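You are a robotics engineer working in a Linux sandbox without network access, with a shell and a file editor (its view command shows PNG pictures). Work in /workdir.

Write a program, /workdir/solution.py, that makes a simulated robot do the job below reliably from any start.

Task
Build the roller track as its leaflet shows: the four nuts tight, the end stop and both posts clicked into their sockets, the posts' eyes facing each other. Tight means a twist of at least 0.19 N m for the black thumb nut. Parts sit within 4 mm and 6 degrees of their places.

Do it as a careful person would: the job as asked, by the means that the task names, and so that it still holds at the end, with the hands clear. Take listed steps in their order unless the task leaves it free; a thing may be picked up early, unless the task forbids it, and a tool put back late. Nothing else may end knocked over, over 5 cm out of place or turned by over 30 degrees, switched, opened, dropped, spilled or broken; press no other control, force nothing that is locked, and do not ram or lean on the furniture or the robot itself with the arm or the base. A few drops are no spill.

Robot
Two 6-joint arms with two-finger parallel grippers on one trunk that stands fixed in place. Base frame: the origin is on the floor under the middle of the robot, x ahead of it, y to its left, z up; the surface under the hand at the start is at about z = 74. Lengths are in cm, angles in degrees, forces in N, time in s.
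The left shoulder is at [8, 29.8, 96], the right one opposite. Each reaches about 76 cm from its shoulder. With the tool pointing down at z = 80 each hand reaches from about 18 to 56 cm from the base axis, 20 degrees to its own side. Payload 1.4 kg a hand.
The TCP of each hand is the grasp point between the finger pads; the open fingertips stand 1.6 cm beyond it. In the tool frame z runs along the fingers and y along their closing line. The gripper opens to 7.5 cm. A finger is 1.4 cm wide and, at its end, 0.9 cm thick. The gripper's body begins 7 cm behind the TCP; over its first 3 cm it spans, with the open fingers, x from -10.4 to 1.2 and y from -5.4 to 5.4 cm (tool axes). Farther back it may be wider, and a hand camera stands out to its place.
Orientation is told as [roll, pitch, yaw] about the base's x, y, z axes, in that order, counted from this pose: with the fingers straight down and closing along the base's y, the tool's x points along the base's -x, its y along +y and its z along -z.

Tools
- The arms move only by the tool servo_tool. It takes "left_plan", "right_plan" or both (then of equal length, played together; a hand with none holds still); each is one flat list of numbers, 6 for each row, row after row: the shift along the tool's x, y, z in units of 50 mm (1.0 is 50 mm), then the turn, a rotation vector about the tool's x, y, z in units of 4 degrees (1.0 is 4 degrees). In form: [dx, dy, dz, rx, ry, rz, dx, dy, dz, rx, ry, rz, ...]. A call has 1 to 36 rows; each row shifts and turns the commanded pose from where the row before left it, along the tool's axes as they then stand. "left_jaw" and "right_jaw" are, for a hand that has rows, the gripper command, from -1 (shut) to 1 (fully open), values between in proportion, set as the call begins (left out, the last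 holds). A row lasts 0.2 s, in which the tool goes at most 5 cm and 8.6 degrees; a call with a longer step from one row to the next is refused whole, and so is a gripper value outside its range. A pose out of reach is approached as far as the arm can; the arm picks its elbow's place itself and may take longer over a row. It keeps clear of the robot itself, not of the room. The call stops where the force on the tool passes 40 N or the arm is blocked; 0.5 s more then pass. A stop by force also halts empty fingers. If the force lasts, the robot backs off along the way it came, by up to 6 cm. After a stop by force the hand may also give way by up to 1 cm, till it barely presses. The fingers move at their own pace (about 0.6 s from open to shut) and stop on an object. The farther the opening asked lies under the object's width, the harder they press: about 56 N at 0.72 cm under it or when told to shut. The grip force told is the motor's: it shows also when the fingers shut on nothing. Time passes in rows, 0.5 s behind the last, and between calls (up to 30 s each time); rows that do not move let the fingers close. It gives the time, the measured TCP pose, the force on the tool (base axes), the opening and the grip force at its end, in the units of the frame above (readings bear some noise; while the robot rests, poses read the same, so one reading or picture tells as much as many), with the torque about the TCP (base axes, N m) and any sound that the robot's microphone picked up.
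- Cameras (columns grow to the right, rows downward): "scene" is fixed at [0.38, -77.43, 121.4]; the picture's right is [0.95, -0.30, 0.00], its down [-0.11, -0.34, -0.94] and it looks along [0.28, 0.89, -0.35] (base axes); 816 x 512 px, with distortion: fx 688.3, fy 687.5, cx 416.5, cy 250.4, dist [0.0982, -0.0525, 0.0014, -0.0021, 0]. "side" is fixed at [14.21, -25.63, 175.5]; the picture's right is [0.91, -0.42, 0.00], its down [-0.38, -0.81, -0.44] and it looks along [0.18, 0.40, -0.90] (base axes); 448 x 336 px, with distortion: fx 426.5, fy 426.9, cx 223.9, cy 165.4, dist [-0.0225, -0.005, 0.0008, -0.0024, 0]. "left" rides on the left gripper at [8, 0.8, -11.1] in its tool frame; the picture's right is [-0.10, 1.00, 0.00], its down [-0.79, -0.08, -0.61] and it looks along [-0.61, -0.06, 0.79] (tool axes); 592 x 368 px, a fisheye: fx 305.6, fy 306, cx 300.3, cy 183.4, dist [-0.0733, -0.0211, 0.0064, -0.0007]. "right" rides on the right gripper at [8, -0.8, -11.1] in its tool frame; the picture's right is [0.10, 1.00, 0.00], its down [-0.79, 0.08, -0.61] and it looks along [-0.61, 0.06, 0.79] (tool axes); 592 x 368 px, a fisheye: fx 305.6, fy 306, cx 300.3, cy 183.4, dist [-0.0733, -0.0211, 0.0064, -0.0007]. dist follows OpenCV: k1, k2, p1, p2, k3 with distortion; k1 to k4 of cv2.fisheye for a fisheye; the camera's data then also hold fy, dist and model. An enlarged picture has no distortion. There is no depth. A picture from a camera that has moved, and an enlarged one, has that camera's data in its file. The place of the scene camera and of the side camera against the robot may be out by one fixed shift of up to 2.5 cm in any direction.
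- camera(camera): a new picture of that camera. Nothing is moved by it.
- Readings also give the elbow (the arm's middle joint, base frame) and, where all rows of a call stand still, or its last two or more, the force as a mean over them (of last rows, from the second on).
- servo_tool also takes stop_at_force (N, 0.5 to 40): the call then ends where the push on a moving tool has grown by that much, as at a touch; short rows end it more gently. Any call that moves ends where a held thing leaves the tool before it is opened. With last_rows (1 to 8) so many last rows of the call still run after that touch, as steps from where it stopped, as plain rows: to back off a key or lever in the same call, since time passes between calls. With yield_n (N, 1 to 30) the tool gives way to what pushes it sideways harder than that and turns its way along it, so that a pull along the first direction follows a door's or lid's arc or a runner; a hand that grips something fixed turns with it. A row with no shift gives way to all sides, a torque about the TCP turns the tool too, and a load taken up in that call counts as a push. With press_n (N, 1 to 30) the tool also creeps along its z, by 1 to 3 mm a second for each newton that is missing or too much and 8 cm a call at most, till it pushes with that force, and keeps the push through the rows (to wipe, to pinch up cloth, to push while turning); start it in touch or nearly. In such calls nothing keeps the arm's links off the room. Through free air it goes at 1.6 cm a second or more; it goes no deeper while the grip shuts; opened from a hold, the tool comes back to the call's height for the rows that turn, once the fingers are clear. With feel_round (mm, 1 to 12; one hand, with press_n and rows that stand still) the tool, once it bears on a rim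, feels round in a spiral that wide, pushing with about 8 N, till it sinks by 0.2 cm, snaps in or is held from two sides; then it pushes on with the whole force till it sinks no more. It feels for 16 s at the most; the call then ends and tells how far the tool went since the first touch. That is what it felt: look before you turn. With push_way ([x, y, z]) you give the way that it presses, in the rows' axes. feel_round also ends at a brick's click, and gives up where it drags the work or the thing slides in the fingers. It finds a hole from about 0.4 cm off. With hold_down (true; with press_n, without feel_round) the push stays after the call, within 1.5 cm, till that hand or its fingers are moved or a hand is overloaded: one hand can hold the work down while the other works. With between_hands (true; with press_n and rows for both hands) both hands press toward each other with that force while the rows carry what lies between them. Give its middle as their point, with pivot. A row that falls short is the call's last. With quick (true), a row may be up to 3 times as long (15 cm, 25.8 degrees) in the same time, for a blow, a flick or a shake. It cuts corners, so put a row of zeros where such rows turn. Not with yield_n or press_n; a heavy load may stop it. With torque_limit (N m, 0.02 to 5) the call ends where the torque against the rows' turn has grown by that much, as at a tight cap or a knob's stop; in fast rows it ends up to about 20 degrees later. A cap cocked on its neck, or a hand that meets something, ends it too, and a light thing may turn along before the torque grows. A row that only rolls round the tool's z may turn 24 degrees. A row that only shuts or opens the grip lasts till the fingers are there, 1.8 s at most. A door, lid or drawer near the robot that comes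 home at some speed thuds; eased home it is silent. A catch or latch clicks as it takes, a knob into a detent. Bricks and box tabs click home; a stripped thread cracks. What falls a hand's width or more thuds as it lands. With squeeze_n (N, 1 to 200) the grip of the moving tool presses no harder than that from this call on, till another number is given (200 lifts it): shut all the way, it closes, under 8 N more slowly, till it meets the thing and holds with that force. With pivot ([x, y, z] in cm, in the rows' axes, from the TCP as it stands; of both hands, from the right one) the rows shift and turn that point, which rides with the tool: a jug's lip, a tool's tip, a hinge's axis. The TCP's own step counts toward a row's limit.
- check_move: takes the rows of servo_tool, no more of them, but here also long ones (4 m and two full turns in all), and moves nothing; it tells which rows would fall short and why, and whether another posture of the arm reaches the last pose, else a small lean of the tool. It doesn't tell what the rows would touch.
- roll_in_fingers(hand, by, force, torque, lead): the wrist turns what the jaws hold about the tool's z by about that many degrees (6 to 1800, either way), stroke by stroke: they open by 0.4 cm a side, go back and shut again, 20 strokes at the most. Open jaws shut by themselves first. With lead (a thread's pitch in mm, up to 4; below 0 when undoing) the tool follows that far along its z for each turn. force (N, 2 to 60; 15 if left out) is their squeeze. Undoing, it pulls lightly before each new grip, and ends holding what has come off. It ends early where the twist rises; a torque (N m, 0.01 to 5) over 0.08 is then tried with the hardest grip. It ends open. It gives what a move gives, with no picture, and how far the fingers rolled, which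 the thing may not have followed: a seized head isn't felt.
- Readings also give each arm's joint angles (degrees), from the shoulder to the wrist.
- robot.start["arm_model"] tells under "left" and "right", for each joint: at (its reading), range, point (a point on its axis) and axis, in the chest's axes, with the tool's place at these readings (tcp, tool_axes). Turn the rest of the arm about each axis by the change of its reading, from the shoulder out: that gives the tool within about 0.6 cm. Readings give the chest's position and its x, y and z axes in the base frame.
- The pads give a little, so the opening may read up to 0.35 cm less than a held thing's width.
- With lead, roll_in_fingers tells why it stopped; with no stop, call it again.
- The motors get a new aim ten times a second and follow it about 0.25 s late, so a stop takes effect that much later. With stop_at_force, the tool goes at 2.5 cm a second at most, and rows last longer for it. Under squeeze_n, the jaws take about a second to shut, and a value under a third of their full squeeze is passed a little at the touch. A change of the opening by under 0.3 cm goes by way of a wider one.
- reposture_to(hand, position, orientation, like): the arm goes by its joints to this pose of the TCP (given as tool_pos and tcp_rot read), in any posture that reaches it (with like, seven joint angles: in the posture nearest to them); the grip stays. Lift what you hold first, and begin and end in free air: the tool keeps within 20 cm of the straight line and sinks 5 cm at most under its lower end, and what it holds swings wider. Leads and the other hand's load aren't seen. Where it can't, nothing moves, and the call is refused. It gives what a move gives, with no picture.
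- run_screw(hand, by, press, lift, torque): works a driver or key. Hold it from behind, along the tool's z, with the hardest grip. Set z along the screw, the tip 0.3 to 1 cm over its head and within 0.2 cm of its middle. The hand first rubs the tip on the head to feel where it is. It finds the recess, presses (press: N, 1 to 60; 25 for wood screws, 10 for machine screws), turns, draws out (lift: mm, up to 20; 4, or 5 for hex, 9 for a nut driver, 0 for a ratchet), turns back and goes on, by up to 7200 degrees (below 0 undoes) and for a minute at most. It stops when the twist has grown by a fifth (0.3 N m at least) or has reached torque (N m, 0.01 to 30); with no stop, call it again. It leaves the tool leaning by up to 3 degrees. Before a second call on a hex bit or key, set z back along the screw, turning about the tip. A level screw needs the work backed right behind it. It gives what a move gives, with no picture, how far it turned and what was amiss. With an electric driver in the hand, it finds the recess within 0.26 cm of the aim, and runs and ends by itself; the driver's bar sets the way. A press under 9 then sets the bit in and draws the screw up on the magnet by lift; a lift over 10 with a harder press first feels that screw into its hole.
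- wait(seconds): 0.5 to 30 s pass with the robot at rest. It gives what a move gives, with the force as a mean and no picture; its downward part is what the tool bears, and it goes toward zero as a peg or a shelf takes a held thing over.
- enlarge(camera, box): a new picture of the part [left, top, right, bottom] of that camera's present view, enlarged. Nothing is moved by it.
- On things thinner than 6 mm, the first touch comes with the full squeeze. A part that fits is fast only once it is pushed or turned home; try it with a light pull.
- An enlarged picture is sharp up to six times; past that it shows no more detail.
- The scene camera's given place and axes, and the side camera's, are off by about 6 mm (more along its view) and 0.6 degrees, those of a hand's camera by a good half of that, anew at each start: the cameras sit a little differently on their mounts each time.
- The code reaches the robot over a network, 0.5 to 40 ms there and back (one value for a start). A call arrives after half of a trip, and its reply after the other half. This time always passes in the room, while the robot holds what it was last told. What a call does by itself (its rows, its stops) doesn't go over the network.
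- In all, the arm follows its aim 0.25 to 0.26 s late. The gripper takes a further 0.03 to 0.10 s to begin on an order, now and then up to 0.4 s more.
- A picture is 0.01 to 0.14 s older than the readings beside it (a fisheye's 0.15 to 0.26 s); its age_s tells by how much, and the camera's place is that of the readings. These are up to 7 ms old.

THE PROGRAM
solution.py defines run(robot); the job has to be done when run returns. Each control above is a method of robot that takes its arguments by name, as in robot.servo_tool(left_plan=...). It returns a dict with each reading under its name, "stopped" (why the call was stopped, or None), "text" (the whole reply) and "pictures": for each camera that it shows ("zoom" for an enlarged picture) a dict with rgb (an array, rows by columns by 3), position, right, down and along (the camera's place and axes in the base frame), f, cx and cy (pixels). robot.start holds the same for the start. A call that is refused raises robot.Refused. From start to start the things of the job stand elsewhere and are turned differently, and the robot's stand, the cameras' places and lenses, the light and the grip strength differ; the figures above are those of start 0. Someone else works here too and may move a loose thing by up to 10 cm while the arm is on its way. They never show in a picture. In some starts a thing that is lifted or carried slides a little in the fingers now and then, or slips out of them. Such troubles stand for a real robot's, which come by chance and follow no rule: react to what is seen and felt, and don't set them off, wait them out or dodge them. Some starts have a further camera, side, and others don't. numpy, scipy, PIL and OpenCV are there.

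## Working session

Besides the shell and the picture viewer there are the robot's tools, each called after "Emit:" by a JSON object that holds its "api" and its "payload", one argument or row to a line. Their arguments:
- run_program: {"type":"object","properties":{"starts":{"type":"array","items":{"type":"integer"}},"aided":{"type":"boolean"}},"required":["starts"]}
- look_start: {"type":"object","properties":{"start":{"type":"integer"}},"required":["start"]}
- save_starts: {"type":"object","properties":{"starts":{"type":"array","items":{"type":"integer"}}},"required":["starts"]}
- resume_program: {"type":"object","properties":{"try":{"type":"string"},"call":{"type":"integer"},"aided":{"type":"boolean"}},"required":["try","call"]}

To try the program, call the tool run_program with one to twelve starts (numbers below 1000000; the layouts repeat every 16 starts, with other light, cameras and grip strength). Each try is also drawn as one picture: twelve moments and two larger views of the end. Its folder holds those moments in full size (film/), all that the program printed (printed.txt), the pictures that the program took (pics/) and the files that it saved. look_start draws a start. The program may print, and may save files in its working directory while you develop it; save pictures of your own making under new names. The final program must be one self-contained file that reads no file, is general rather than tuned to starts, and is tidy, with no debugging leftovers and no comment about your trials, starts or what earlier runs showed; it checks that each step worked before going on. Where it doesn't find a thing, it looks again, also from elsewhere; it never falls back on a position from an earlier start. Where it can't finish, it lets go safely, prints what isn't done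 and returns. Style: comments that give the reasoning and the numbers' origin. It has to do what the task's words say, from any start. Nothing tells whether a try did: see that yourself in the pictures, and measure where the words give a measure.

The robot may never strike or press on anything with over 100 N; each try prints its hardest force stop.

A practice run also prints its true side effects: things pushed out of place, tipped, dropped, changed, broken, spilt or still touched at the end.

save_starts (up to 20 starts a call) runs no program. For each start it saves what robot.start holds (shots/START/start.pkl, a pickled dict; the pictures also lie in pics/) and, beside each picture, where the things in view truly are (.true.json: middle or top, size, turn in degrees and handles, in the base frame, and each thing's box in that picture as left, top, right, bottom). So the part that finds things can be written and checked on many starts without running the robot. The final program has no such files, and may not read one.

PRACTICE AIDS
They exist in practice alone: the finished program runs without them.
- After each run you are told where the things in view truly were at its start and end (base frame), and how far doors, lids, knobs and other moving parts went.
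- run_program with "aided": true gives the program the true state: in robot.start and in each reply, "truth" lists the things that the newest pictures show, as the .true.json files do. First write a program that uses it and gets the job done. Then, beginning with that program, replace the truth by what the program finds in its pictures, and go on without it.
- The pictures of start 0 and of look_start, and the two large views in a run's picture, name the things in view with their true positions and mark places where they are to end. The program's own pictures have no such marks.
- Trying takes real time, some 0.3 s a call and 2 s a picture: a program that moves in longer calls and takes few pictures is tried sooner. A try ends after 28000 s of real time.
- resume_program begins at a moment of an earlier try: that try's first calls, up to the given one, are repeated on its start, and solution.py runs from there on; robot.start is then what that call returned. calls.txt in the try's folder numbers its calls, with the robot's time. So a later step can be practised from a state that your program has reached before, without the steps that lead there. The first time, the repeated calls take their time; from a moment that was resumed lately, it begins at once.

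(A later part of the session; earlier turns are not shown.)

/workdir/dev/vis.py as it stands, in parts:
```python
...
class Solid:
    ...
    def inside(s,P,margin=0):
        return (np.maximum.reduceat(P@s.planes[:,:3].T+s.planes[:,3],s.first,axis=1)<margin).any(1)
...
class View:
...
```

View /workdir/tmp/m.png

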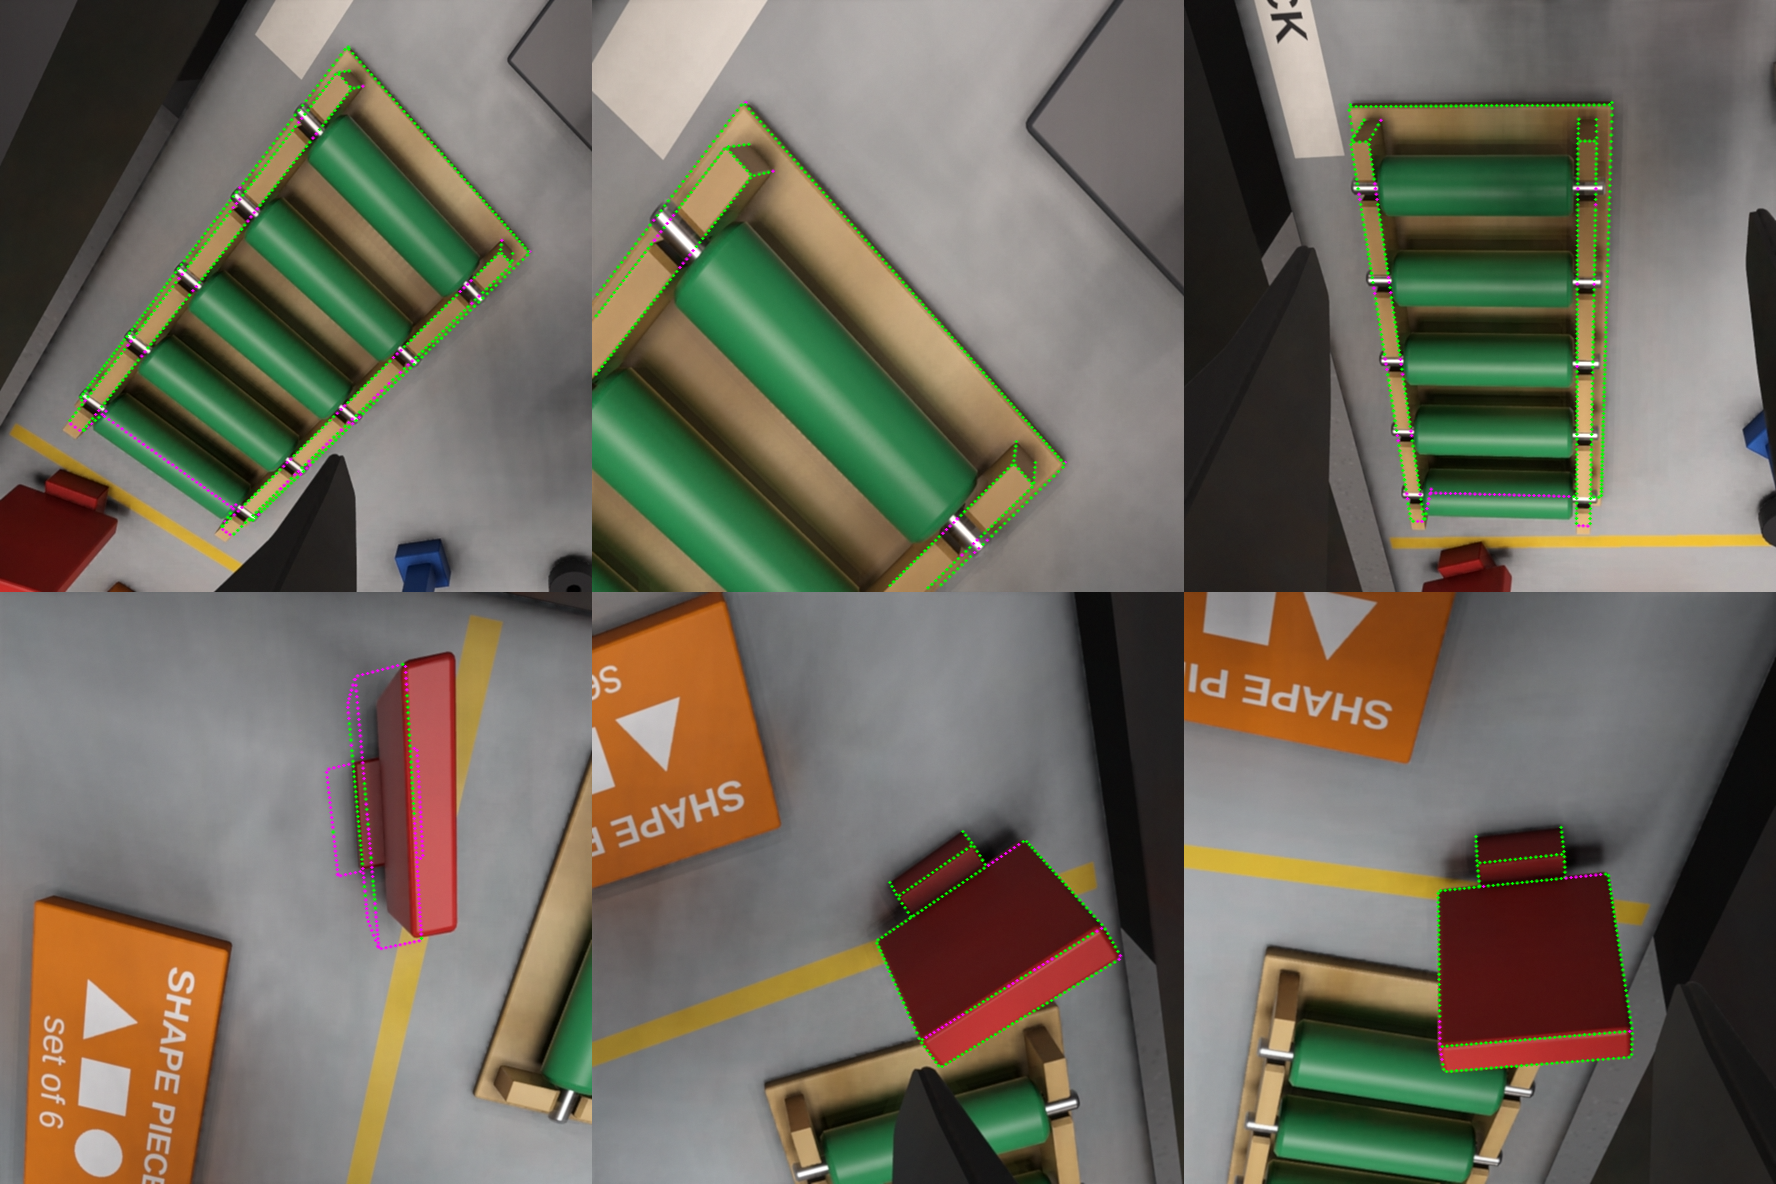

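```bash
mkdir -p /workdir/src && cd /workdir/src && cat > 10_geometry.py <<'EOF'
"""Builds the roller track: side plates, rollers, rails, nuts, end stop and posts, in the leaflet's order.

The arms read some degrees off, and the fits are a millimetre wide. So the hand cameras do the measuring: wire models
of the parts are fitted to the edges in their pictures. That first calibrates each arm, then finds each part just
before it is gripped, and last shows the held part and its seat in one picture, whatever the arm's error is.

Lengths are in cm, angles in degrees, poses are 4 x 4 matrices in the base frame unless they are named otherwise.
"""
import itertools

import cv2
import numpy as np
from scipy.optimize import least_squares
from scipy.spatial import ConvexHull
from scipy.spatial.transform import Rotation

TABLE = 74.0  # the surface's height, from the task


class Trouble(Exception):
    """A step did not work out; the text says what was seen or felt."""


# ---------------------------------------------------------------------------------------------------------- geometry

def shift(x=0.0, y=0.0, z=0.0):
    M = np.eye(4)
    M[:3, 3] = x, y, z
    return M


def turn(axis, degrees):
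    M = np.eye(4)
    i, j = (axis + 1) % 3, (axis + 2) % 3
    M[i, i] = M[j, j] = np.cos(np.radians(degrees))
    M[j, i] = np.sin(np.radians(degrees))
    M[i, j] = -M[j, i]
    return M


def Rx(degrees):
    return turn(0, degrees)


def Ry(degrees):
    return turn(1, degrees)


def Rz(degrees):
    return turn(2, degrees)


def step(x):
    """The pose that shifts by x[:3] and turns by the rotation vector x[3:]."""
    M = shift(*x[:3])
    M[:3, :3] = cv2.Rodrigues(np.radians(np.asarray(x[3:], float)))[0]
    return M


def twist(M):
    """The inverse of step."""
    return np.r_[M[:3, 3], Rotation.from_matrix(M[:3, :3]).as_rotvec(degrees=True)]


def inv(M):
    N = np.eye(4)
    N[:3, :3], N[:3, 3] = M[:3, :3].T, -M[:3, 3] @ M[:3, :3]
    return N


def apply(M, P):
    return np.asarray(P, float) @ M[:3, :3].T + M[:3, 3]


def norm(v):
    return np.linalg.norm(v, axis=-1)


def unit(v):
    return v / (norm(v)[..., None] + 1e-12)


def heading(M):
    return np.degrees(np.arctan2(M[1, 0], M[0, 0]))


def tilt(M):
    return np.degrees(np.arccos(min(abs(M[2, 2]), 1.0)))


def ramp(x, zero, one):
    return np.clip((x - zero) / (one - zero), 0, 1)


def box(x, y, z):
    return np.array(list(itertools.product(x, y, z)), float)


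def drum(levels, sides=24):
    """Corners of a round body about z from (radius, height) pairs; its mean radius is the one given."""
    a = np.arange(sides) * 2 * np.pi / sides
    ring = np.c_[np.cos(a), np.sin(a)] * 2 / (1 + np.cos(np.pi / sides))
    return np.vstack([np.c_[r * ring, np.full(sides, z)] for r, z in levels])


class Solid:
    """A union of convex pieces, with the edges that a picture can show of it.

    Each edge is (start, end, normal of one face, normal of the other). holes are rims in an upper face. With
    grounded, edges on z = 0 are left out, because the contact shadow smears them.
    """

    def __init__(self, pieces, holes=(), grounded=False):
        planes, edges = [], []
        for V in pieces:
            hull = ConvexHull(V)
            faces = hull.equations
            planes.append(faces[np.unique(np.round(faces, 4), axis=0, return_index=True)[1]])
            edges += [[*V[np.delete(corners, k)], faces[i, :3], faces[j, :3]]
                      for i, corners in enumerate(hull.simplices) for k, j in enumerate(hull.neighbors[i])
                      if j > i and faces[i, :3] @ faces[j, :3] < 0.9999]
        self.planes, self.first = np.vstack(planes), np.cumsum([0] + [len(p) for p in planes[:-1]])
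        self.corners = np.vstack(pieces)
        self.bounds = box(*zip(self.corners.min(0), self.corners.max(0)))
        self.middle = self.bounds.mean(0)
        self.radius = norm(self.corners - self.middle).max()
        points = np.vstack([np.linspace(a, b, 2 + int(norm(b - a) / 0.5)) for a, b, _, _ in edges])
        self.points = points[np.unique(np.round(points / 0.3), axis=0, return_index=True)[1]]
        kept = []
        for a, b, m, n in edges:
            if grounded and max(a[2], b[2]) < 1e-3:
                continue
            # Where another piece covers either face, the edge is only a seam.
            P = a + np.linspace(0.0125, 0.9875, 40)[:, None] * (b - a)
            bare = np.minimum(self.gap(P + 0.01 * (m - unit(n - m * (m @ n)))),
                              self.gap(P + 0.01 * (n - unit(m - n * (m @ n))))) >= 0
            kept += [[a + (b - a) * i / 40, a + (b - a) * j / 40, m, n]
                     for i, j in np.flatnonzero(np.diff(np.r_[0, bare, 0])).reshape(-1, 2)]
        sharp = [m @ n < 0.85 for _, _, m, n in kept]  # blunter edges are facets of a round face
        kept += [[a, b, (0, 0, 1), (0, 0, 1)] for rim in holes for a, b in zip(rim, np.roll(rim, 1, 0))]
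        self.edges = np.array(kept, float)
        self.sharp = np.array(sharp + [True] * (len(kept) - len(sharp)))

    def gap(self, P):
        """How far the points are outside; a little too small off the corners, negative inside."""
        return np.maximum.reduceat(P @ self.planes[:, :3].T + self.planes[:, 3], self.first, axis=1).min(1)

    def hides(self, P, eye, margin=0.0):
        """Which of the lines from the points to the eye pass through the solid."""
        a = (P @ self.planes[:, :3].T + self.planes[:, 3] - margin).astype(np.float32)
        b = (self.planes[:, :3] @ eye + self.planes[:, 3] - margin).astype(np.float32)
        t = a / (a - b + 1e-9)
        enter, leave = np.where(a > 0, np.where(b > 0, 2, t), 0), np.where((a <= 0) & (b > 0), t, 1)
        return (np.maximum.reduceat(enter, self.first, axis=1) < np.minimum.reduceat(leave, self.first, axis=1)).any(1)


EOF
cat > 20_models.py <<'EOF'
# ------------------------------------------------------------------------------------------------------------ models
# All sizes were measured by fitting these shapes to close pictures of the kit. The bed's frame has x along the track
# toward the red socket, y toward the white socket and z up from the table.

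PITCH, GAUGE, STUD_X, SOCKET_Y = 3.6, 3.6, 10.8, 6.2
BED_TOP, SOCKET_TOP, PILLAR_TOP, RAIL_TOP, STUD_TOP = 1.0, 1.78, 5.6, 6.8, 7.8
SIGNS = (1, -1)


def pair(x):
    return -x, x


def bed_solid():
    floor = BED_TOP - 0.05  # the board's rounded edge shows this much lower than its top
    pieces = [box(pair(12.5), pair(8), (0, floor))]
    pillar = [np.vstack([box((10.03, 11.6), pair(0.89), (floor, 5.42)), box((10.17, 11.6), pair(0.89), [PILLAR_TOP])]),
              drum([(0.29, PILLAR_TOP), (0.29, STUD_TOP - 0.08), (0.21, STUD_TOP)], 16) + (STUD_X, 0, 0)]
    pillar += [np.vstack([box((9.2, 10.03), (s * 0.34, s * 0.89), (floor, 5.42)),
                          box((9.2, 10.17), (s * 0.51, s * 0.89), [PILLAR_TOP])]) for s in SIGNS]
    pieces += [P * (sx, 1, 1) + (0, sy * GAUGE, 0) for sx in SIGNS for sy in SIGNS for P in pillar]
    wall = np.vstack([box([r], pair(r), [z]) for r, z in
                      ((1.5, floor), (1.5, SOCKET_TOP), (1.23, SOCKET_TOP), (1.13, 1.63), (1.13, floor))])
    pieces += [apply(shift(*at) @ Rz(a), wall) for at in ((0, SOCKET_Y), (0, -SOCKET_Y), (STUD_X, 0))
               for a in (0, 90, 180, 270)]
    return Solid(pieces, grounded=True)


def teeth(length, notch):
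    """The x ranges between five notches of that half width."""
    cuts = [-length] + [i * PITCH + s * notch for i in range(-2, 3) for s in (-1, 1)] + [length]
    return list(zip(cuts[::2], cuts[1::2]))


def plate_solid():
    return Solid([box(pair(9.9), pair(0.3), (0, 3.14))] +
                 [np.vstack([box(a, pair(0.3), (3.14, 4.44)), box(b, pair(0.3), [4.6])])
                  for a, b in zip(teeth(9.9, 0.34), teeth(9.9, 0.49))])


def rack_solid():
    return Solid([box(pair(9.5), pair(4.2), (0, 0.75))] +
                 [box((7 * sx, 9 * sx), (2.6 * sy + 0.45 * s, 2.6 * sy + 1.2 * s), (0.75, 2.18))
                  for sx, sy, s in itertools.product(SIGNS, repeat=3)], grounded=True)


def tray_solid():
    return Solid([box(pair(9.4), pair(4.4), (0, 0.45))] +
                 [box(x, (3.3 * s, 3.9 * s), (0.45, 2.5)) for x in teeth(9.0, 0.35) for s in SIGNS], grounded=True)


def roller_pieces():
    return [apply(Rx(90), P) for P in [drum([(0.92, -3.13), (1, -3.05), (1, 3.05), (0.92, 3.13)])] +
            [drum([(0.26, 3.13 * s), (0.26, 4.19 * s)], 16) for s in SIGNS]]


def post_solid():
    """The eye looks along y."""
    return Solid([box(pair(1.1), pair(1.1), (0, 1.17)), box(pair(0.575), pair(0.575), (1.17, 6.25)),
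                  box(pair(0.97), pair(0.76), (6.25, 8.36)),
                  apply(shift(z=7.32) @ Rx(-90), drum([(0.67, 0.76), (0.67, 1.16)]))])


SOLIDS = {
    "bed": bed_solid(), "rack": rack_solid(), "tray": tray_solid(), "plate": plate_solid(),
    "roller": Solid(roller_pieces()),
    "rail": Solid([box(pair(11.82), pair(0.8), (0, 1.16))],
                  [drum([(0.34, 1.16)], 16) + (s * STUD_X, 0, 0) for s in SIGNS]),
    "nut": Solid([drum([(1.21, 0), (1.21, 1.38)])], [drum([(0.39, 1.38)], 16)]),
    "stop": Solid([box(pair(1.1), pair(1.1), (0, 1.17)), box(pair(0.48), pair(2.2), (1.35, 6.85))]),
    "reflector": post_solid(), "sender": post_solid(),
}

# The gripper in the tool frame. A finger is a wedge that flares away from the camera; its inner face is at y = 0.
TIP = 1.6
FINGER_OUTLINE = np.array([  # as the hand camera sees it: outer edge, tip, and the far edge of the inner face
    [0.51, 2.4, -5.08], [0.49, 0.77, -1.16], [0.48, 0.36, 1.18], [0.51, 0.25, 1.57], [0.46, 0.04, 1.53],
    [-0.48, -0.01, 1.57], [-1.79, 0.0, 0.26], [-3.0, 0.08, -1.09], [-4.77, 0.2, -3.07]])


def finger_solids(levels):
    """Both fingers from cross sections (z, x near the camera, far x, thickness)."""
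    cuts = [box((near, far), (0, thick), [z]) for z, near, far, thick in levels]
    return [Solid([np.vstack(two) * (1, s, 1) for two in zip(cuts, cuts[1:])]) for s in SIGNS]


SEEN_FINGERS = finger_solids([(1.57, 0.52, -0.5, 0.28), (-1.16, 0.52, -3.1, 0.78), (-7, 0.6, -8.5, 3.2)])
SOLID_FINGERS = finger_solids([(TIP, 0.7, -0.7, 0.9), (-1.2, 0.7, -3.1, 0.9), (-4, 0.8, -5.6, 2), (-7, 1.2, -10.4, 2.6)])
PALM = Solid([box((-10.4, 1.6), pair(6), (-10, -7)), box((-10, 0), pair(4), (-20, -10))])
CAMERA = Solid([box((6, 11.5), pair(2.8), (-15, -10))])


def gripper(tool, width, fingers):
    return [(f, tool @ shift(y=s * width / 2)) for f, s in zip(fingers, SIGNS)] + [(PALM, tool)]


class Thing:
    def __init__(self, kind, pose):
        self.kind, self.pose, self.solid = kind, pose, SOLIDS[kind]

    @property
    def middle(self):
        return apply(self.pose, self.solid.middle)


EOF
cat > 40_arm.py <<'EOF'
# --------------------------------------------------------------------------------------------------------------- arms
# Link lengths and ranges are those of robot.start["arm_model"], with all joints counted from the upright upper arm
# and the hanging hand: swing, shoulder, elbow, wrist pitch, wrist roll, hand turn.

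LOWEST, HIGHEST = np.array([-148, -88, -66, -178, -88, -118]), np.array([148, 118, 85, -2, 88, 118])
UPPER_ARM, FOREARM, WRIST = 26.4, (24.5, 0, 6), 7.4
DOWN = Ry(180)
HAND = shift(-4.4, 0, -16.63) @ DOWN
# How far a joint's aim must lead before friction lets it go: some three quarters of what slow to-and-fro moves show,
# since too much lead makes corrections overshoot.
SLACK = np.array([0.03, 0.15, 0.1, 0.35, 0.35, 0.42])


def hand_pose(x, y, z, yaw=0.0, pitch=0.0):
    """Fingers down, the camera behind them as seen along yaw; a negative pitch leans the fingertips forward."""
    return shift(x, y, z) @ Rz(yaw) @ Ry(pitch) @ DOWN


def picture_pose(picture):
    u, _, v = np.linalg.svd(np.c_[picture["right"], picture["down"], picture["along"]])
    M = shift(*picture["position"])
    M[:3, :3] = u @ v
    return M


class Arm:
    """One arm in true coordinates: offsets turn the motors' readings into the joints' real angles."""

    def __init__(self, robot, side):
        self.robot, self.side = robot, side
        self.base = np.array(robot.start["chest position"]) + (6, 30 if side == "left" else -30, 0)
        self.offsets = np.zeros(6)
        picture = robot.start["pictures"].get(side) or robot.camera(camera=side)["pictures"][side]
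        self.lens = {key: picture[key] for key in ("f", "fy", "cx", "cy", "dist")}
        self.frame = picture["rgb"].shape[1::-1]
        self.note(robot.start)
        self.restart()
        self.told_mount = inv(self.told) @ picture_pose(picture)
        self.mount = self.told_mount
        self.white = np.ones(3)
        self.held = None
        self.grip = None  # the held thing's pose in the tool frame

    def forward(self, q):
        return (shift(*self.base) @ Rz(q[0]) @ shift(2) @ Ry(q[1]) @ shift(z=UPPER_ARM) @ Ry(q[2]) @ shift(*FOREARM)
                @ Ry(q[3]) @ shift(z=-WRIST) @ Rx(q[4]) @ Rz(q[5]) @ HAND)

    def inverse(self, M):
        """The joint angles for a tool pose, elbow up. Beyond reach the elbow comes out past its stop."""
        E = M @ inv(HAND)
        p = E[:3, 3] - self.base
        swing = np.degrees(np.arctan2(p[1], p[0]))
        R = Rz(-swing) @ E
        pitch = np.arctan2(R[0, 2], R[2, 2])
        roll, spin = np.arcsin(np.clip(-R[1, 2], -1, 1)), np.arctan2(R[1, 0], R[1, 1])
        out, up = np.hypot(p[0], p[1]) - 2 + WRIST * np.sin(pitch), p[2] + WRIST * np.cos(pitch)
        a, b = UPPER_ARM, norm(FOREARM)
        cosine = (out ** 2 + up ** 2 - a * a - b * b) / (2 * a * b)
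        bend = np.arccos(max(cosine, -1)) if cosine < 1 else 1 - cosine
        shoulder = np.arctan2(out, up) - np.arctan2(b * np.sin(bend), a + b * np.cos(bend))
        elbow = bend - np.arctan2(FOREARM[0], FOREARM[2])
        return np.r_[swing, np.degrees([shoulder, elbow, pitch - shoulder - elbow, roll, spin])]

    def margin(self, q):
        """Degrees to the nearest joint stop."""
        return np.minimum(q - self.offsets - LOWEST, HIGHEST - q + self.offsets).min()

    def note(self, reply):
        self.told = shift(*reply[self.side + "_tool_pos"])
        self.told[:3, :3] = Rotation.from_euler("xyz", reply[self.side + "_tcp_rot"], degrees=True).as_matrix()
        self.told = self.told @ DOWN
        self.width = reply[self.side + "_width"]
        self.reply = reply

    @property
    def q(self):
        return self.inverse(self.told) + self.offsets

    @property
    def pose(self):
        return self.forward(self.q)

    def restart(self):
        """After a stop the robot takes up its aim from where the arm stands."""
        self.aim, self.goal, self.slack, self.bias = self.told, self.q, np.zeros(6), np.zeros(6)

    def play(self, path, rest=3, width=None, **options):
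        """Runs through joint angles, one row each, and tells whether it got to the end."""
        rows = []
        for q in path:
            self.slack = np.clip(self.slack + 6 * (q - self.goal), -SLACK, SLACK)
            self.goal = q
            aim = self.forward(q - self.offsets + self.slack + self.bias)
            x = twist(inv(self.aim) @ aim)
            parts = int(max(norm(x[:3]) / 4.8, norm(x[3:]) / 8.3)) + 1  # a row takes 5 cm and 8.6 degrees at most
            for M in [self.aim @ step(x * (i + 1) / parts) for i in range(parts)]:
                rows.append(twist(inv(self.aim) @ M) / (5, 5, 5, 4, 4, 4))
                self.aim = M
        rows += [np.zeros(6)] * rest
        if width is not None:
            options[self.side + "_jaw"] = float(np.clip(width / 3.75 - 1, -1, 1))
        for i in range(0, len(rows), 36):
            self.note(self.robot.servo_tool(**{self.side + "_plan": np.ravel(rows[i:i + 36]).tolist()}, **options))
            if self.reply["stopped"] or "as far as the arm can" in self.reply["text"]:
                self.restart()
                return False
        return True

    def line(self, A, B, pace=1.0):
        """Joint angles along a straight line, in steps of pace cm or three times as many degrees."""
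        x = twist(inv(A) @ B)
        n = int(max(norm(x[:3]), norm(x[3:]) / 3) / pace) + 1
        return [self.inverse(A @ step(x * (i + 1) / n)) for i in range(n)]

    def slide(self, M, pace=1.0, **options):
        path = self.line(self.forward(self.goal), M, pace)
        if min(map(self.margin, path)) < -3:
            raise Trouble("a move is out of reach")
        return self.play(path, **options)

    def jaws(self, width, rest=4, **options):
        self.play([], rest, width, **options)

    def lowest(self, q):
        M = self.forward(q)
        P = [apply(M, solid.bounds) for solid in (PALM, CAMERA)] + [apply(M, box(pair(0.7), pair(4), [TIP]))]
        if self.held:
            P.append(apply(M @ self.grip, self.held.solid.bounds))
        return np.vstack(P)[:, 2].min()

    def raised(self, q, floor):
        """The posture near q in which hand and load are above floor; at long reach it draws in and leans."""
        for _ in range(12):
            lack = floor - self.lowest(q)
            if lack < 0.05:
                break
            M = shift(z=min(lack, 3)) @ self.forward(q)
            inward = shift(*apply(Rz(q[0]), (-0.3, 0, 0)))
            for _ in range(20):
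                if self.inverse(M)[2] > min(q[2], LOWEST[2] + 12):
                    break
                M = inward @ M
            q = self.inverse(M)
            q[3] = min(q[3], HIGHEST[3] + self.offsets[3] - 3)
        return q

    def travel(self, M, floor=TABLE + 12, rest=4, **options):
        """Goes up, across above everything that stands on the table, and down to M."""
        start, end = self.goal, self.inverse(M)
        if self.margin(end) < -3:
            raise Trouble("a place is out of reach")
        a, b = self.raised(start, floor), self.raised(end, floor)
        way = [start] + self.line(self.forward(start), self.forward(a), 2)
        way += [self.raised(a + (b - a) * t, floor) for t in np.linspace(0, 1, 13)[1:]]
        way = np.array(way + self.line(self.forward(b), M, 2))
        moves = np.array([twist(inv(self.forward(p)) @ self.forward(q)) for p, q in zip(way, way[1:])])
        rows = np.r_[0, np.cumsum(np.maximum(norm(moves[:, :3]) / 3.5, norm(moves[:, 3:]) / 7.5) + 1e-6)]
        n = int(rows[-1]) + 3  # easing in and out takes a row at each end
        speed = np.minimum(np.minimum(np.arange(n) + 1, n - np.arange(n)), 3)
        at = np.cumsum(speed) / speed.sum() * rows[-1]
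        self.bias = np.zeros(6)
        if not self.play(np.array([np.interp(at, rows, joint) for joint in way.T]).T, rest, **options):
            raise Trouble("the arm was stopped on its way: %s" % (self.reply["stopped"] or "out of reach"))

    def nudge(self, M, point=(0, 0, 0), sharp=0.25, **options):
        """One corrective step from where the arm is read to be toward M.

        Wrist joints that are within sharp degrees stay where friction holds them, and the stiff first three joints
        bring that point of the tool frame to its place.
        """
        now, q, place = self.q, self.inverse(M), apply(M, point)
        q[3:] = np.where(abs(q - now) < sharp, now, q)[3:]
        here = apply(self.forward(q), point)
        J = np.array([apply(self.forward(q + 0.1 * e), point) - here for e in np.eye(6)[:3]]).T / 0.1
        q[:3] += np.linalg.solve(J.T @ J + 1e-4 * np.eye(3), J.T @ (place - here))
        self.bias, self.goal = np.clip(self.bias + self.goal - now, -3, 3), now
        return self.play([q], **options)

    def settle(self, M, point=(0, 0, 0), within=0.08, sharp=0.4):
        for _ in range(5):
            if norm(apply(self.pose, point) - apply(M, point)) < within and abs(self.inverse(M) - self.q)[3:].max() < 1.5 * sharp:
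                break
            self.nudge(M, point, sharp)

    def zoom(self, u, v, half):
        """An undistorted picture of the square about the direction (u, v, 1) of the hand camera."""
        lens = self.lens
        ends = np.array([[[u - half, v], [u + half, v]]], float)
        K = np.array([[lens["f"], 0, lens["cx"]], [0, lens["fy"], lens["cy"]], [0, 0, 1]], float)
        x, y = cv2.fisheye.distortPoints(ends, K, np.array(lens["dist"][:4], float))[0].T
        middle = np.clip(y.mean(), 6, self.frame[1] - 6)  # a flat box is filled out to a square, even past the frame
        frame = [max(x[0], 0), middle - 5, min(x[1], self.frame[0]), middle + 5]
        return View(self, self.robot.enlarge(camera=self.side, box=[int(round(b)) for b in frame])["pictures"]["zoom"])

    def look(self, points, spare=1.0):
        """A picture of these points, and of spare cm round them."""
        P = apply(inv(self.pose @ self.mount), points)
        depth = np.maximum(P[:, 2:], 4)
        low, high = ((P[:, :2] - spare) / depth).min(0), ((P[:, :2] + spare) / depth).max(0)
        low, high = np.clip(low, (-1, -1.4), (0.6, 0)), np.clip(high, (-0.6, -1), (1, 0.35))  # the palm hides v > 0.35
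        middle = np.maximum((low + high) / 2, (-1, -0.64))
        return self.zoom(*middle, np.clip(np.r_[middle - low, high - middle].max(), 0.14, 0.85))


EOF
```

```text
(no output)
```

```bash
cd /workdir && df -h . | tail -1; ls runs/006_start0/pics | head -12; cat runs/006_start0/pics/$(ls runs/006_start0/pics | grep zoom.json | head -1); echo; head -8 runs/006_start0/calls.txt; python3 -c "
import pickle,cv2,glob,numpy as np
L=pickle.load(open('runs/006_start0/log.pkl','rb')); f=sorted(glob.glob('runs/006_start0/pics/*zoom.png'))[0]
print(np.abs(cv2.imread(f)[:,:,::-1].astype(int)-L[0]['pic']['rgb']).max(), L[0]['pic'].keys())
for s in range(0,16,3):
    S=pickle.load(open(f'shots/{s}/start.pkl','rb')); print(S['chest position'],S['left_tool_pos'],S['right_tool_pos'],S['right_tcp_rot'])
"
```

```text
/dev/vda        252G  2.1G   80G   3% /
000_left.json
000_left.png
000_right.json
000_right.png
000_scene.json
000_scene.png
000_side.json
000_side.png
003_zoom.json
003_zoom.png
006_zoom.json
006_zoom.png
{"position": [29.01, 34.68, 109.36], "right": [0.086, 0.9962, 0.0151], "down": [0.7276, -0.0732, 0.6821], "along": [0.6806, -0.0477, -0.7311], "f": 345.9, "cx": 295.4, "cy": 405.3, "age_s": 0.177}
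1 2.4 s servo_tool
2 4.7 s servo_tool
3 4.8 s enlarge
4 7.7 s servo_tool
5 7.8 s enlarge
6 11.5 s servo_tool
7 11.6 s enlarge
8 17.1 s servo_tool
0 dict_keys(['position', 'right', 'down', 'along', 'f', 'cx', 'cy', 'age_s', 'rgb'])
[0.01, 0.01, 95.98] [28.74, 27.42, 97.3] [29.61, -39.83, 97.03] [-0.2, 0.7, -0.5]
[0.0, -0.0, 96.0] [24.04, 31.49, 101.42] [27.21, 3.26, 97.46] [0.2, -0.3, 0.6]
[0.0, -0.01, 96.0] [30.67, 13.22, 97.35] [25.8, -46.24, 97.23] [-0.2, 0.5, -0.6]
[-0.0, -0.0, 96.0] [25.63, 9.89, 101.16] [23.99, -48.28, 97.25] [-0.3, 0.2, -0.6]
[0.02, 0.0, 95.99] [29.35, 16.29, 102.85] [27.21, -44.21, 100.57] [-0.4, 0.3, -0.6]
[-0.0, -0.01, 96.0] [26.53, 6.41, 97.36] [29.93, -14.93, 97.34] [0.5, -0.3, 0.6]
```

```bash
cd /workdir/src && cat > 30_vision.py <<'EOF'
# ------------------------------------------------------------------------------------------------------------- vision

class View:
    """An enlarged hand-camera picture. Its pose follows the arm's calibration, also a later one."""

    def __init__(self, arm, picture):
        self.arm, self.width, self.rgb = arm, arm.width, picture["rgb"]
        self.read = arm.inverse(picture_pose(picture) @ inv(arm.told_mount))
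        self.f, self.centre = picture["f"], np.array([picture["cx"], picture["cy"]]) - 0.5
        self.size = np.array(self.rgb.shape[1::-1])
        self.lab = cv2.GaussianBlur(cv2.cvtColor(self.rgb.astype(np.float32) / 255, cv2.COLOR_RGB2Lab), (0, 0), 0.6)
        self.maps = {}

    @property
    def tool(self):
        return self.arm.forward(self.read + self.arm.offsets)

    @property
    def pose(self):
        return self.tool @ self.arm.mount

    def project(self, Q):
        return Q[..., :2] / np.maximum(Q[..., 2:], 1e-3) * self.f + self.centre

    def profiles(self, px, normal, reach):
        """Lab colours across the picture's edges, a pixel apart and averaged a little along them."""
        across = np.arange(-reach, reach + 1)[:, None] * normal[:, None]
        return sum(cv2.remap(self.lab, ((px + k * normal[:, ::-1] * (1, -1))[:, None] + across).astype(np.float32),
                             None, cv2.INTER_LINEAR, borderMode=cv2.BORDER_REPLICATE) for k in (-1.7, 0, 1.7)) / 3


def outline(view, solid, M, others=(), spacing=5.0):
    """Points and directions, in the solid's frame, on the edges that the view shows of it at the pose M."""
    camera = view.pose
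    N = inv(camera) @ M
    eye, E = inv(N)[:3, 3], solid.edges
    front = np.einsum("ek,efk->fe", eye - E[:, 0], E[:, 2:]) > 0
    E = E[np.where(solid.sharp, front[0] | front[1], front[0] ^ front[1])]
    ends = apply(N, E[:, :2])
    ends[..., 2] = np.maximum(ends[..., 2], 2)
    length = np.minimum(norm(view.project(ends[:, 0]) - view.project(ends[:, 1])), 3000)
    count = np.diff(np.r_[0, np.round(np.cumsum(length) / spacing)]).astype(int)
    e = np.repeat(np.arange(len(E)), count)
    t = (np.arange(len(e)) - np.repeat(np.cumsum(count) - count, count) + 0.5) / count[e]
    P = E[e, 0] + t[:, None] * (E[e, 1] - E[e, 0])
    Q = apply(N, P)
    px = view.project(Q)
    ok = (Q[:, 2] > 2) & (px > 3).all(1) & (px < view.size - 4).all(1)
    P, e = P[ok], e[ok]
    blockers = [(solid, M, 0)] + [(s, W, 0.1) for s, W in gripper(view.tool, view.width, SEEN_FINGERS)]
    for other, W, margin in blockers + [(thing.solid, thing.pose, 0.05) for thing in others]:
        A, source = apply(inv(W) @ M, P + 0.02 * (E[e, 2] + E[e, 3])), apply(inv(W), camera[:3, 3])
        near = np.flatnonzero(norm(np.cross(unit(A - source), other.middle - source)) < other.radius + 0.2)
        if len(near):
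            gone = near[other.hides(A[near], source, margin)]
            P, e = np.delete(P, gone, 0), np.delete(e, gone)
    return P, unit(E[e, 1] - E[e, 0])


class Match:
    """The four strongest picture edges beside each point of a solid's outline, up to reach cm away."""

    def __init__(self, view, solid, M, reach, others):
        self.view, self.from_base = view, inv(view.pose)
        self.P, directions = outline(view, solid, M, others)
        if not len(self.P):
            return
        N = self.from_base @ M
        Q = apply(N, self.P)
        self.px = view.project(Q)
        self.normal = unit(view.project(Q + 0.01 * directions @ N[:3, :3].T) - self.px)[:, ::-1] * (1, -1)
        self.scale = view.f / np.median(Q[:, 2])
        self.reach = np.clip(reach * self.scale, 2.5, 30)
        r = int(np.ceil(self.reach))
        colours = view.profiles(self.px, self.normal, r + 2)
        slope = norm(colours[:, 2:] - colours[:, :-2]) / 2
        a, b, c = slope[:, :-2], slope[:, 1:-1], slope[:, 2:]
        peaks = np.where((b > a) & (b >= c), b, 0)
        best = np.argsort(-peaks, axis=1)[:, :4]
        fraction = np.clip((a - c) / np.minimum(2 * (a - 2 * b + c), -1e-6), -0.5, 0.5)
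        self.offset = best - r + np.take_along_axis(fraction, best, 1)
        peaks = np.take_along_axis(peaks, best, 1)
        # One Lab unit a pixel is about what stands out from the grain.
        self.strength = peaks ** 2 / (peaks ** 2 + 1) * np.sqrt(peaks / (peaks[:, :1] + 1e-6))

    def weigh(self, M, sigma):
        Q = apply(self.from_base @ M, self.P)
        miss = self.offset - np.sum((self.view.project(Q) - self.px) * self.normal, 1)[:, None]
        return Q, miss, self.strength * np.exp(-0.5 * (miss / sigma) ** 2)

    def equations(self, M, frame, sigma):
        """Normal equations for a step of the solid in the given frame."""
        Q, miss, w = self.weigh(M, sigma)
        total = w.sum(1)
        miss = (w * miss).sum(1) / (total + 1e-9)
        w = total / (total + 0.15) / (2 * max(sigma, 1)) ** 2  # halved, as neighbouring points err together
        N = self.from_base @ frame
        g = np.c_[self.normal, -np.sum(self.normal * Q[:, :2], 1) / Q[:, 2]] * self.view.f / Q[:, 2:] @ N[:3, :3]
        J = np.c_[g, np.radians(np.cross(apply(inv(N), Q), g))]
        return J.T @ (J * w[:, None]), J.T @ (w * miss)


class Fit:
    """Moves a solid from the pose guess onto the edges in the views.

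    doubt holds the guess's standard errors in cm and degrees, along and about the axes of frame (the solid's own if
    none is given). score is the share of the outline that then lies on edges, count the number of its points.
    """

    def __init__(self, solid, views, guess, doubt, reaches=(0.5, 0.2, 0.08), others=(), frame=None):
        frame = guess if frame is None else frame
        rest, prior, x = inv(frame) @ guess, np.diag(1 / np.square(doubt)), np.zeros(6)
        for reach in reaches:
            matches = [m for m in (Match(v, solid, frame @ step(x) @ rest, reach, others) for v in views) if len(m.P)]
            for share in np.geomspace(0.5, 0.2, 6):
                F, H, g = frame @ step(x), prior.copy(), -prior @ x
                for m in matches:
                    h, b = m.equations(F @ rest, F, max(share * m.reach, 0.8))
                    H, g = H + h, g + b
                x = twist(step(x) @ step(1.3 * np.linalg.solve(H, g)))  # reweighting converges slowly, so overshoot
        self.pose, self.moved, self.information = frame @ step(x) @ rest, x, H - prior
        # Edges are rounded by about 0.03 cm, which close up is more than a pixel.
        hits = [m.weigh(self.pose, max(1, 0.035 * m.scale))[2].max(1) for m in matches]
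        self.count = sum(map(len, hits))
        self.score = sum(h.sum() for h in hits) / (self.count + 5)


def finger_outline(view, mount):
    """Pixels on both fingers' silhouettes, with their outward normals."""
    counts = (16, 12, 6, 3, 0, 6, 10, 10)
    P, D = np.array([(a + (i + 0.5) / n * (b - a), unit(b - a))
                     for a, b, n in zip(FINGER_OUTLINE, FINGER_OUTLINE[1:], counts) for i in range(n)]).swapaxes(0, 1)
    P = np.vstack([(P + (0, view.width / 2, 0)) * (1, s, 1) for s in SIGNS])
    D = np.vstack([D * (s, 1, s) for s in SIGNS])
    px = view.project(apply(inv(mount), P))
    return px, unit(view.project(apply(inv(mount), P + 0.01 * D)) - px)[:, ::-1] * (-1, 1)


def find_mount(arm, views):
    """The camera's pose in the tool frame, from pictures of the dark fingers at two openings."""
    shifts = box(range(-90, 91, 3), range(-90, 91, 3), [0])[:, :2]
    score = 0
    for view in views:
        slope = np.stack(np.gradient(cv2.GaussianBlur(view.lab[..., 0], (0, 0), 3))[::-1], -1)
        px, normal = finger_outline(view, arm.told_mount)
        at = np.clip(np.round(px + shifts[:, None]), 0, view.size - 1).astype(int)
        score += np.clip(np.sum(slope[at[..., 1], at[..., 0]] * normal, -1), 0, 3).mean(1)
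    x = np.r_[-shifts[score.argmax()] / views[0].f * 13, 0, 0, 0, 0]  # the fingers are some 13 cm from the camera
    doubt = np.repeat([0.4, 0.25], 3)  # how differently the cameras sit on their mounts
    for reach in (20, 10, 5, 3):
        seen = []
        for view in views:
            px, normal = finger_outline(view, arm.told_mount @ step(x))
            light = view.profiles(px, normal, reach + 2)[..., 0]
            slope = (light[:, 2:] - light[:, :-2]) / 2
            k = slope[:, 1:-1].argmax(1)
            a, b, c = (slope[np.arange(len(k)), k + i] for i in range(3))
            offset = k - reach + np.clip((a - c) / np.minimum(2 * (a - 2 * b + c), -1e-6), -0.5, 0.5)
            ok = (b > 2) & (px > 5).all(1) & (px < view.size - 6).all(1)
            seen.append((view, ok, normal, px + offset[:, None] * normal))
        result = least_squares(lambda x: np.concatenate(
            [np.sum((finger_outline(view, arm.told_mount @ step(x))[0] - px) * normal, 1)[ok]
             for view, ok, normal, px in seen] + [x / doubt]), x, loss="soft_l1", max_nfev=12)
        x = result.x
    # The outline has 252 points in the two pictures; a true fit has most of them within a pixel.
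    return arm.told_mount @ step(x) if np.sum(abs(result.fun) < 1) > 130 else None


EOF
cat > ../dev/hooks.py <<'EOF'

# ==== development hooks (not part of the final program) ====
import pickle as _pk, os as _os, time as _time
np.set_printoptions(suppress=True,precision=2,linewidth=200)
_LOG=open('log.txt','w',buffering=1) if not globals().get('OFFLINE') else None
_ARMS=[]; _NV=[0]
def LOG(*a):
    t=max([x.reply['clock'] for x in _ARMS] or [0])
    print('[%.1f v%d]'%(t,_NV[0]-1),*[('%.2f'%x if isinstance(x,float) else x) for x in a],file=_LOG)
if not globals().get('OFFLINE'):
    _vi=View.__init__
    def _vinit(self,arm,picture):
        _vi(self,arm,picture); self.index=_NV[0]; _NV[0]+=1
        _os.makedirs('views',exist_ok=True)
        _pk.dump(dict(side=arm.side,width=arm.width,pic={**picture,'rgb':None},told_mount=arm.told_mount,mount=arm.mount,offsets=arm.offsets,base=arm.base,white=arm.white,clock=arm.reply['clock'],
                      held=arm.held and (arm.held.kind,arm.grip),things=[(t.kind,t.pose) for t in globals().get('_THINGS',lambda:[])()]),open('views/%d.pkl'%self.index,'wb'))
    View.__init__=_vinit
    _ai=Arm.__init__
    def _ainit(self,*a): _ai(self,*a); _ARMS.append(self)
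    Arm.__init__=_ainit
EOF
cat > ../build.sh <<'EOF'
#!/bin/bash
# build.sh [extra dev file...] : development build; build.sh final : the tidy program
cd /workdir
if [ "$1" = final ]; then cat src/*.py > solution.py; else
 (echo "import os; os.environ['OMP_NUM_THREADS']=os.environ['OPENBLAS_NUM_THREADS']='1'"; cat src/*.py dev/hooks.py "$@") > solution.py; fi
python3 -m py_compile solution.py
EOF
chmod +x ../build.sh; cat > ../dev/e_survey.py <<'EOF'
def run(robot):
    t0=_time.process_time()
    arms=[Arm(robot,s) for s in('left','right')]
    truth=_pk.load(open('/workdir/tmp/truth.pkl','rb'))[int(_os.getcwd().split('start')[-1])%16]
    anchor={'left':np.mean([m for n,m,y in truth if 'bed' in n],0),'right':np.mean([m for n,m,y in truth if 'roller' in n],0)}
    park=lambda a:a.travel(hand_pose(24,a.base[1]*1.45,98,np.sign(a.base[1])*35),TABLE+20)
    park(arms[1])
    for a,ys in zip(arms,((34,10),(-30,-6))):
        for k,(x,y,z,p) in enumerate([(37,ys[0],99,-5),(51,ys[0],98,-16),(48,ys[1],98,-16),(37,ys[1],99,-5)]):
            a.travel(hand_pose(x,y,z,0,p),TABLE+20,width=7.5); a.zoom(0,-0.52,0.85)
            if k==0:
                vs=[]
                for w in (1.0,6.0): a.jaws(w); vs.append(a.zoom(0,0.05,0.4))
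                m=find_mount(a,vs); LOG(a.side,'mount',None if m is None else m[:3,3]-a.told_mount[:3,3])
                if m is not None: a.mount=m
        c=anchor[a.side]; sw=np.degrees(np.arctan2(c[1]-a.base[1],c[0]-a.base[0]))
        for yaw in (-75,75):
            M=shift(c[0],c[1],95)@Rz(sw+yaw)@shift(3)@DOWN
            while a.margin(a.inverse(M))<6: M=Rz(0)@shift(*apply(Rz(sw),(-1,0,0)))@M
            a.travel(M,TABLE+18,width=7.5); a.look(box(pair(12),pair(12),(0,4))+(c[0],c[1],74),0)
        park(a)
    LOG('cpu',_time.process_time()-t0)
EOF
cd .. && ./build.sh dev/e_survey.py && python3 - <<'EOF'
import pickle,numpy as np,glob
OFFLINE=True
exec(''.join(open(f).read() for f in sorted(glob.glob('src/*.py'))))
class R: start=pickle.load(open('shots/0/start.pkl','rb'))
a=Arm(R,'left'); print(a.q.round(2), np.abs(a.forward(a.q)-a.told).max()); 
q=np.array([20,30,-10,-50,15,70.]); print(a.inverse(a.forward(q)))
print({k:(len(s.edges),len(s.points),len(s.planes)) for k,s in SOLIDS.items()})
EOF
```

```text
[ -5.8   -0.31  16.37 -16.52   0.44   5.3 ] 1.4210854715202004e-14
[ 20.  30. -10. -50.  15.  70.]
{'bed': (440, 1620, 318), 'rack': (72, 516, 54), 'tray': (104, 752, 78), 'plate': (96, 398, 52), 'roller': (232, 400, 110), 'rail': (44, 216, 6), 'nut': (88, 96, 26), 'stop': (24, 136, 12), 'reflector': (76, 192, 44), 'sender': (76, 192, 44)}
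```

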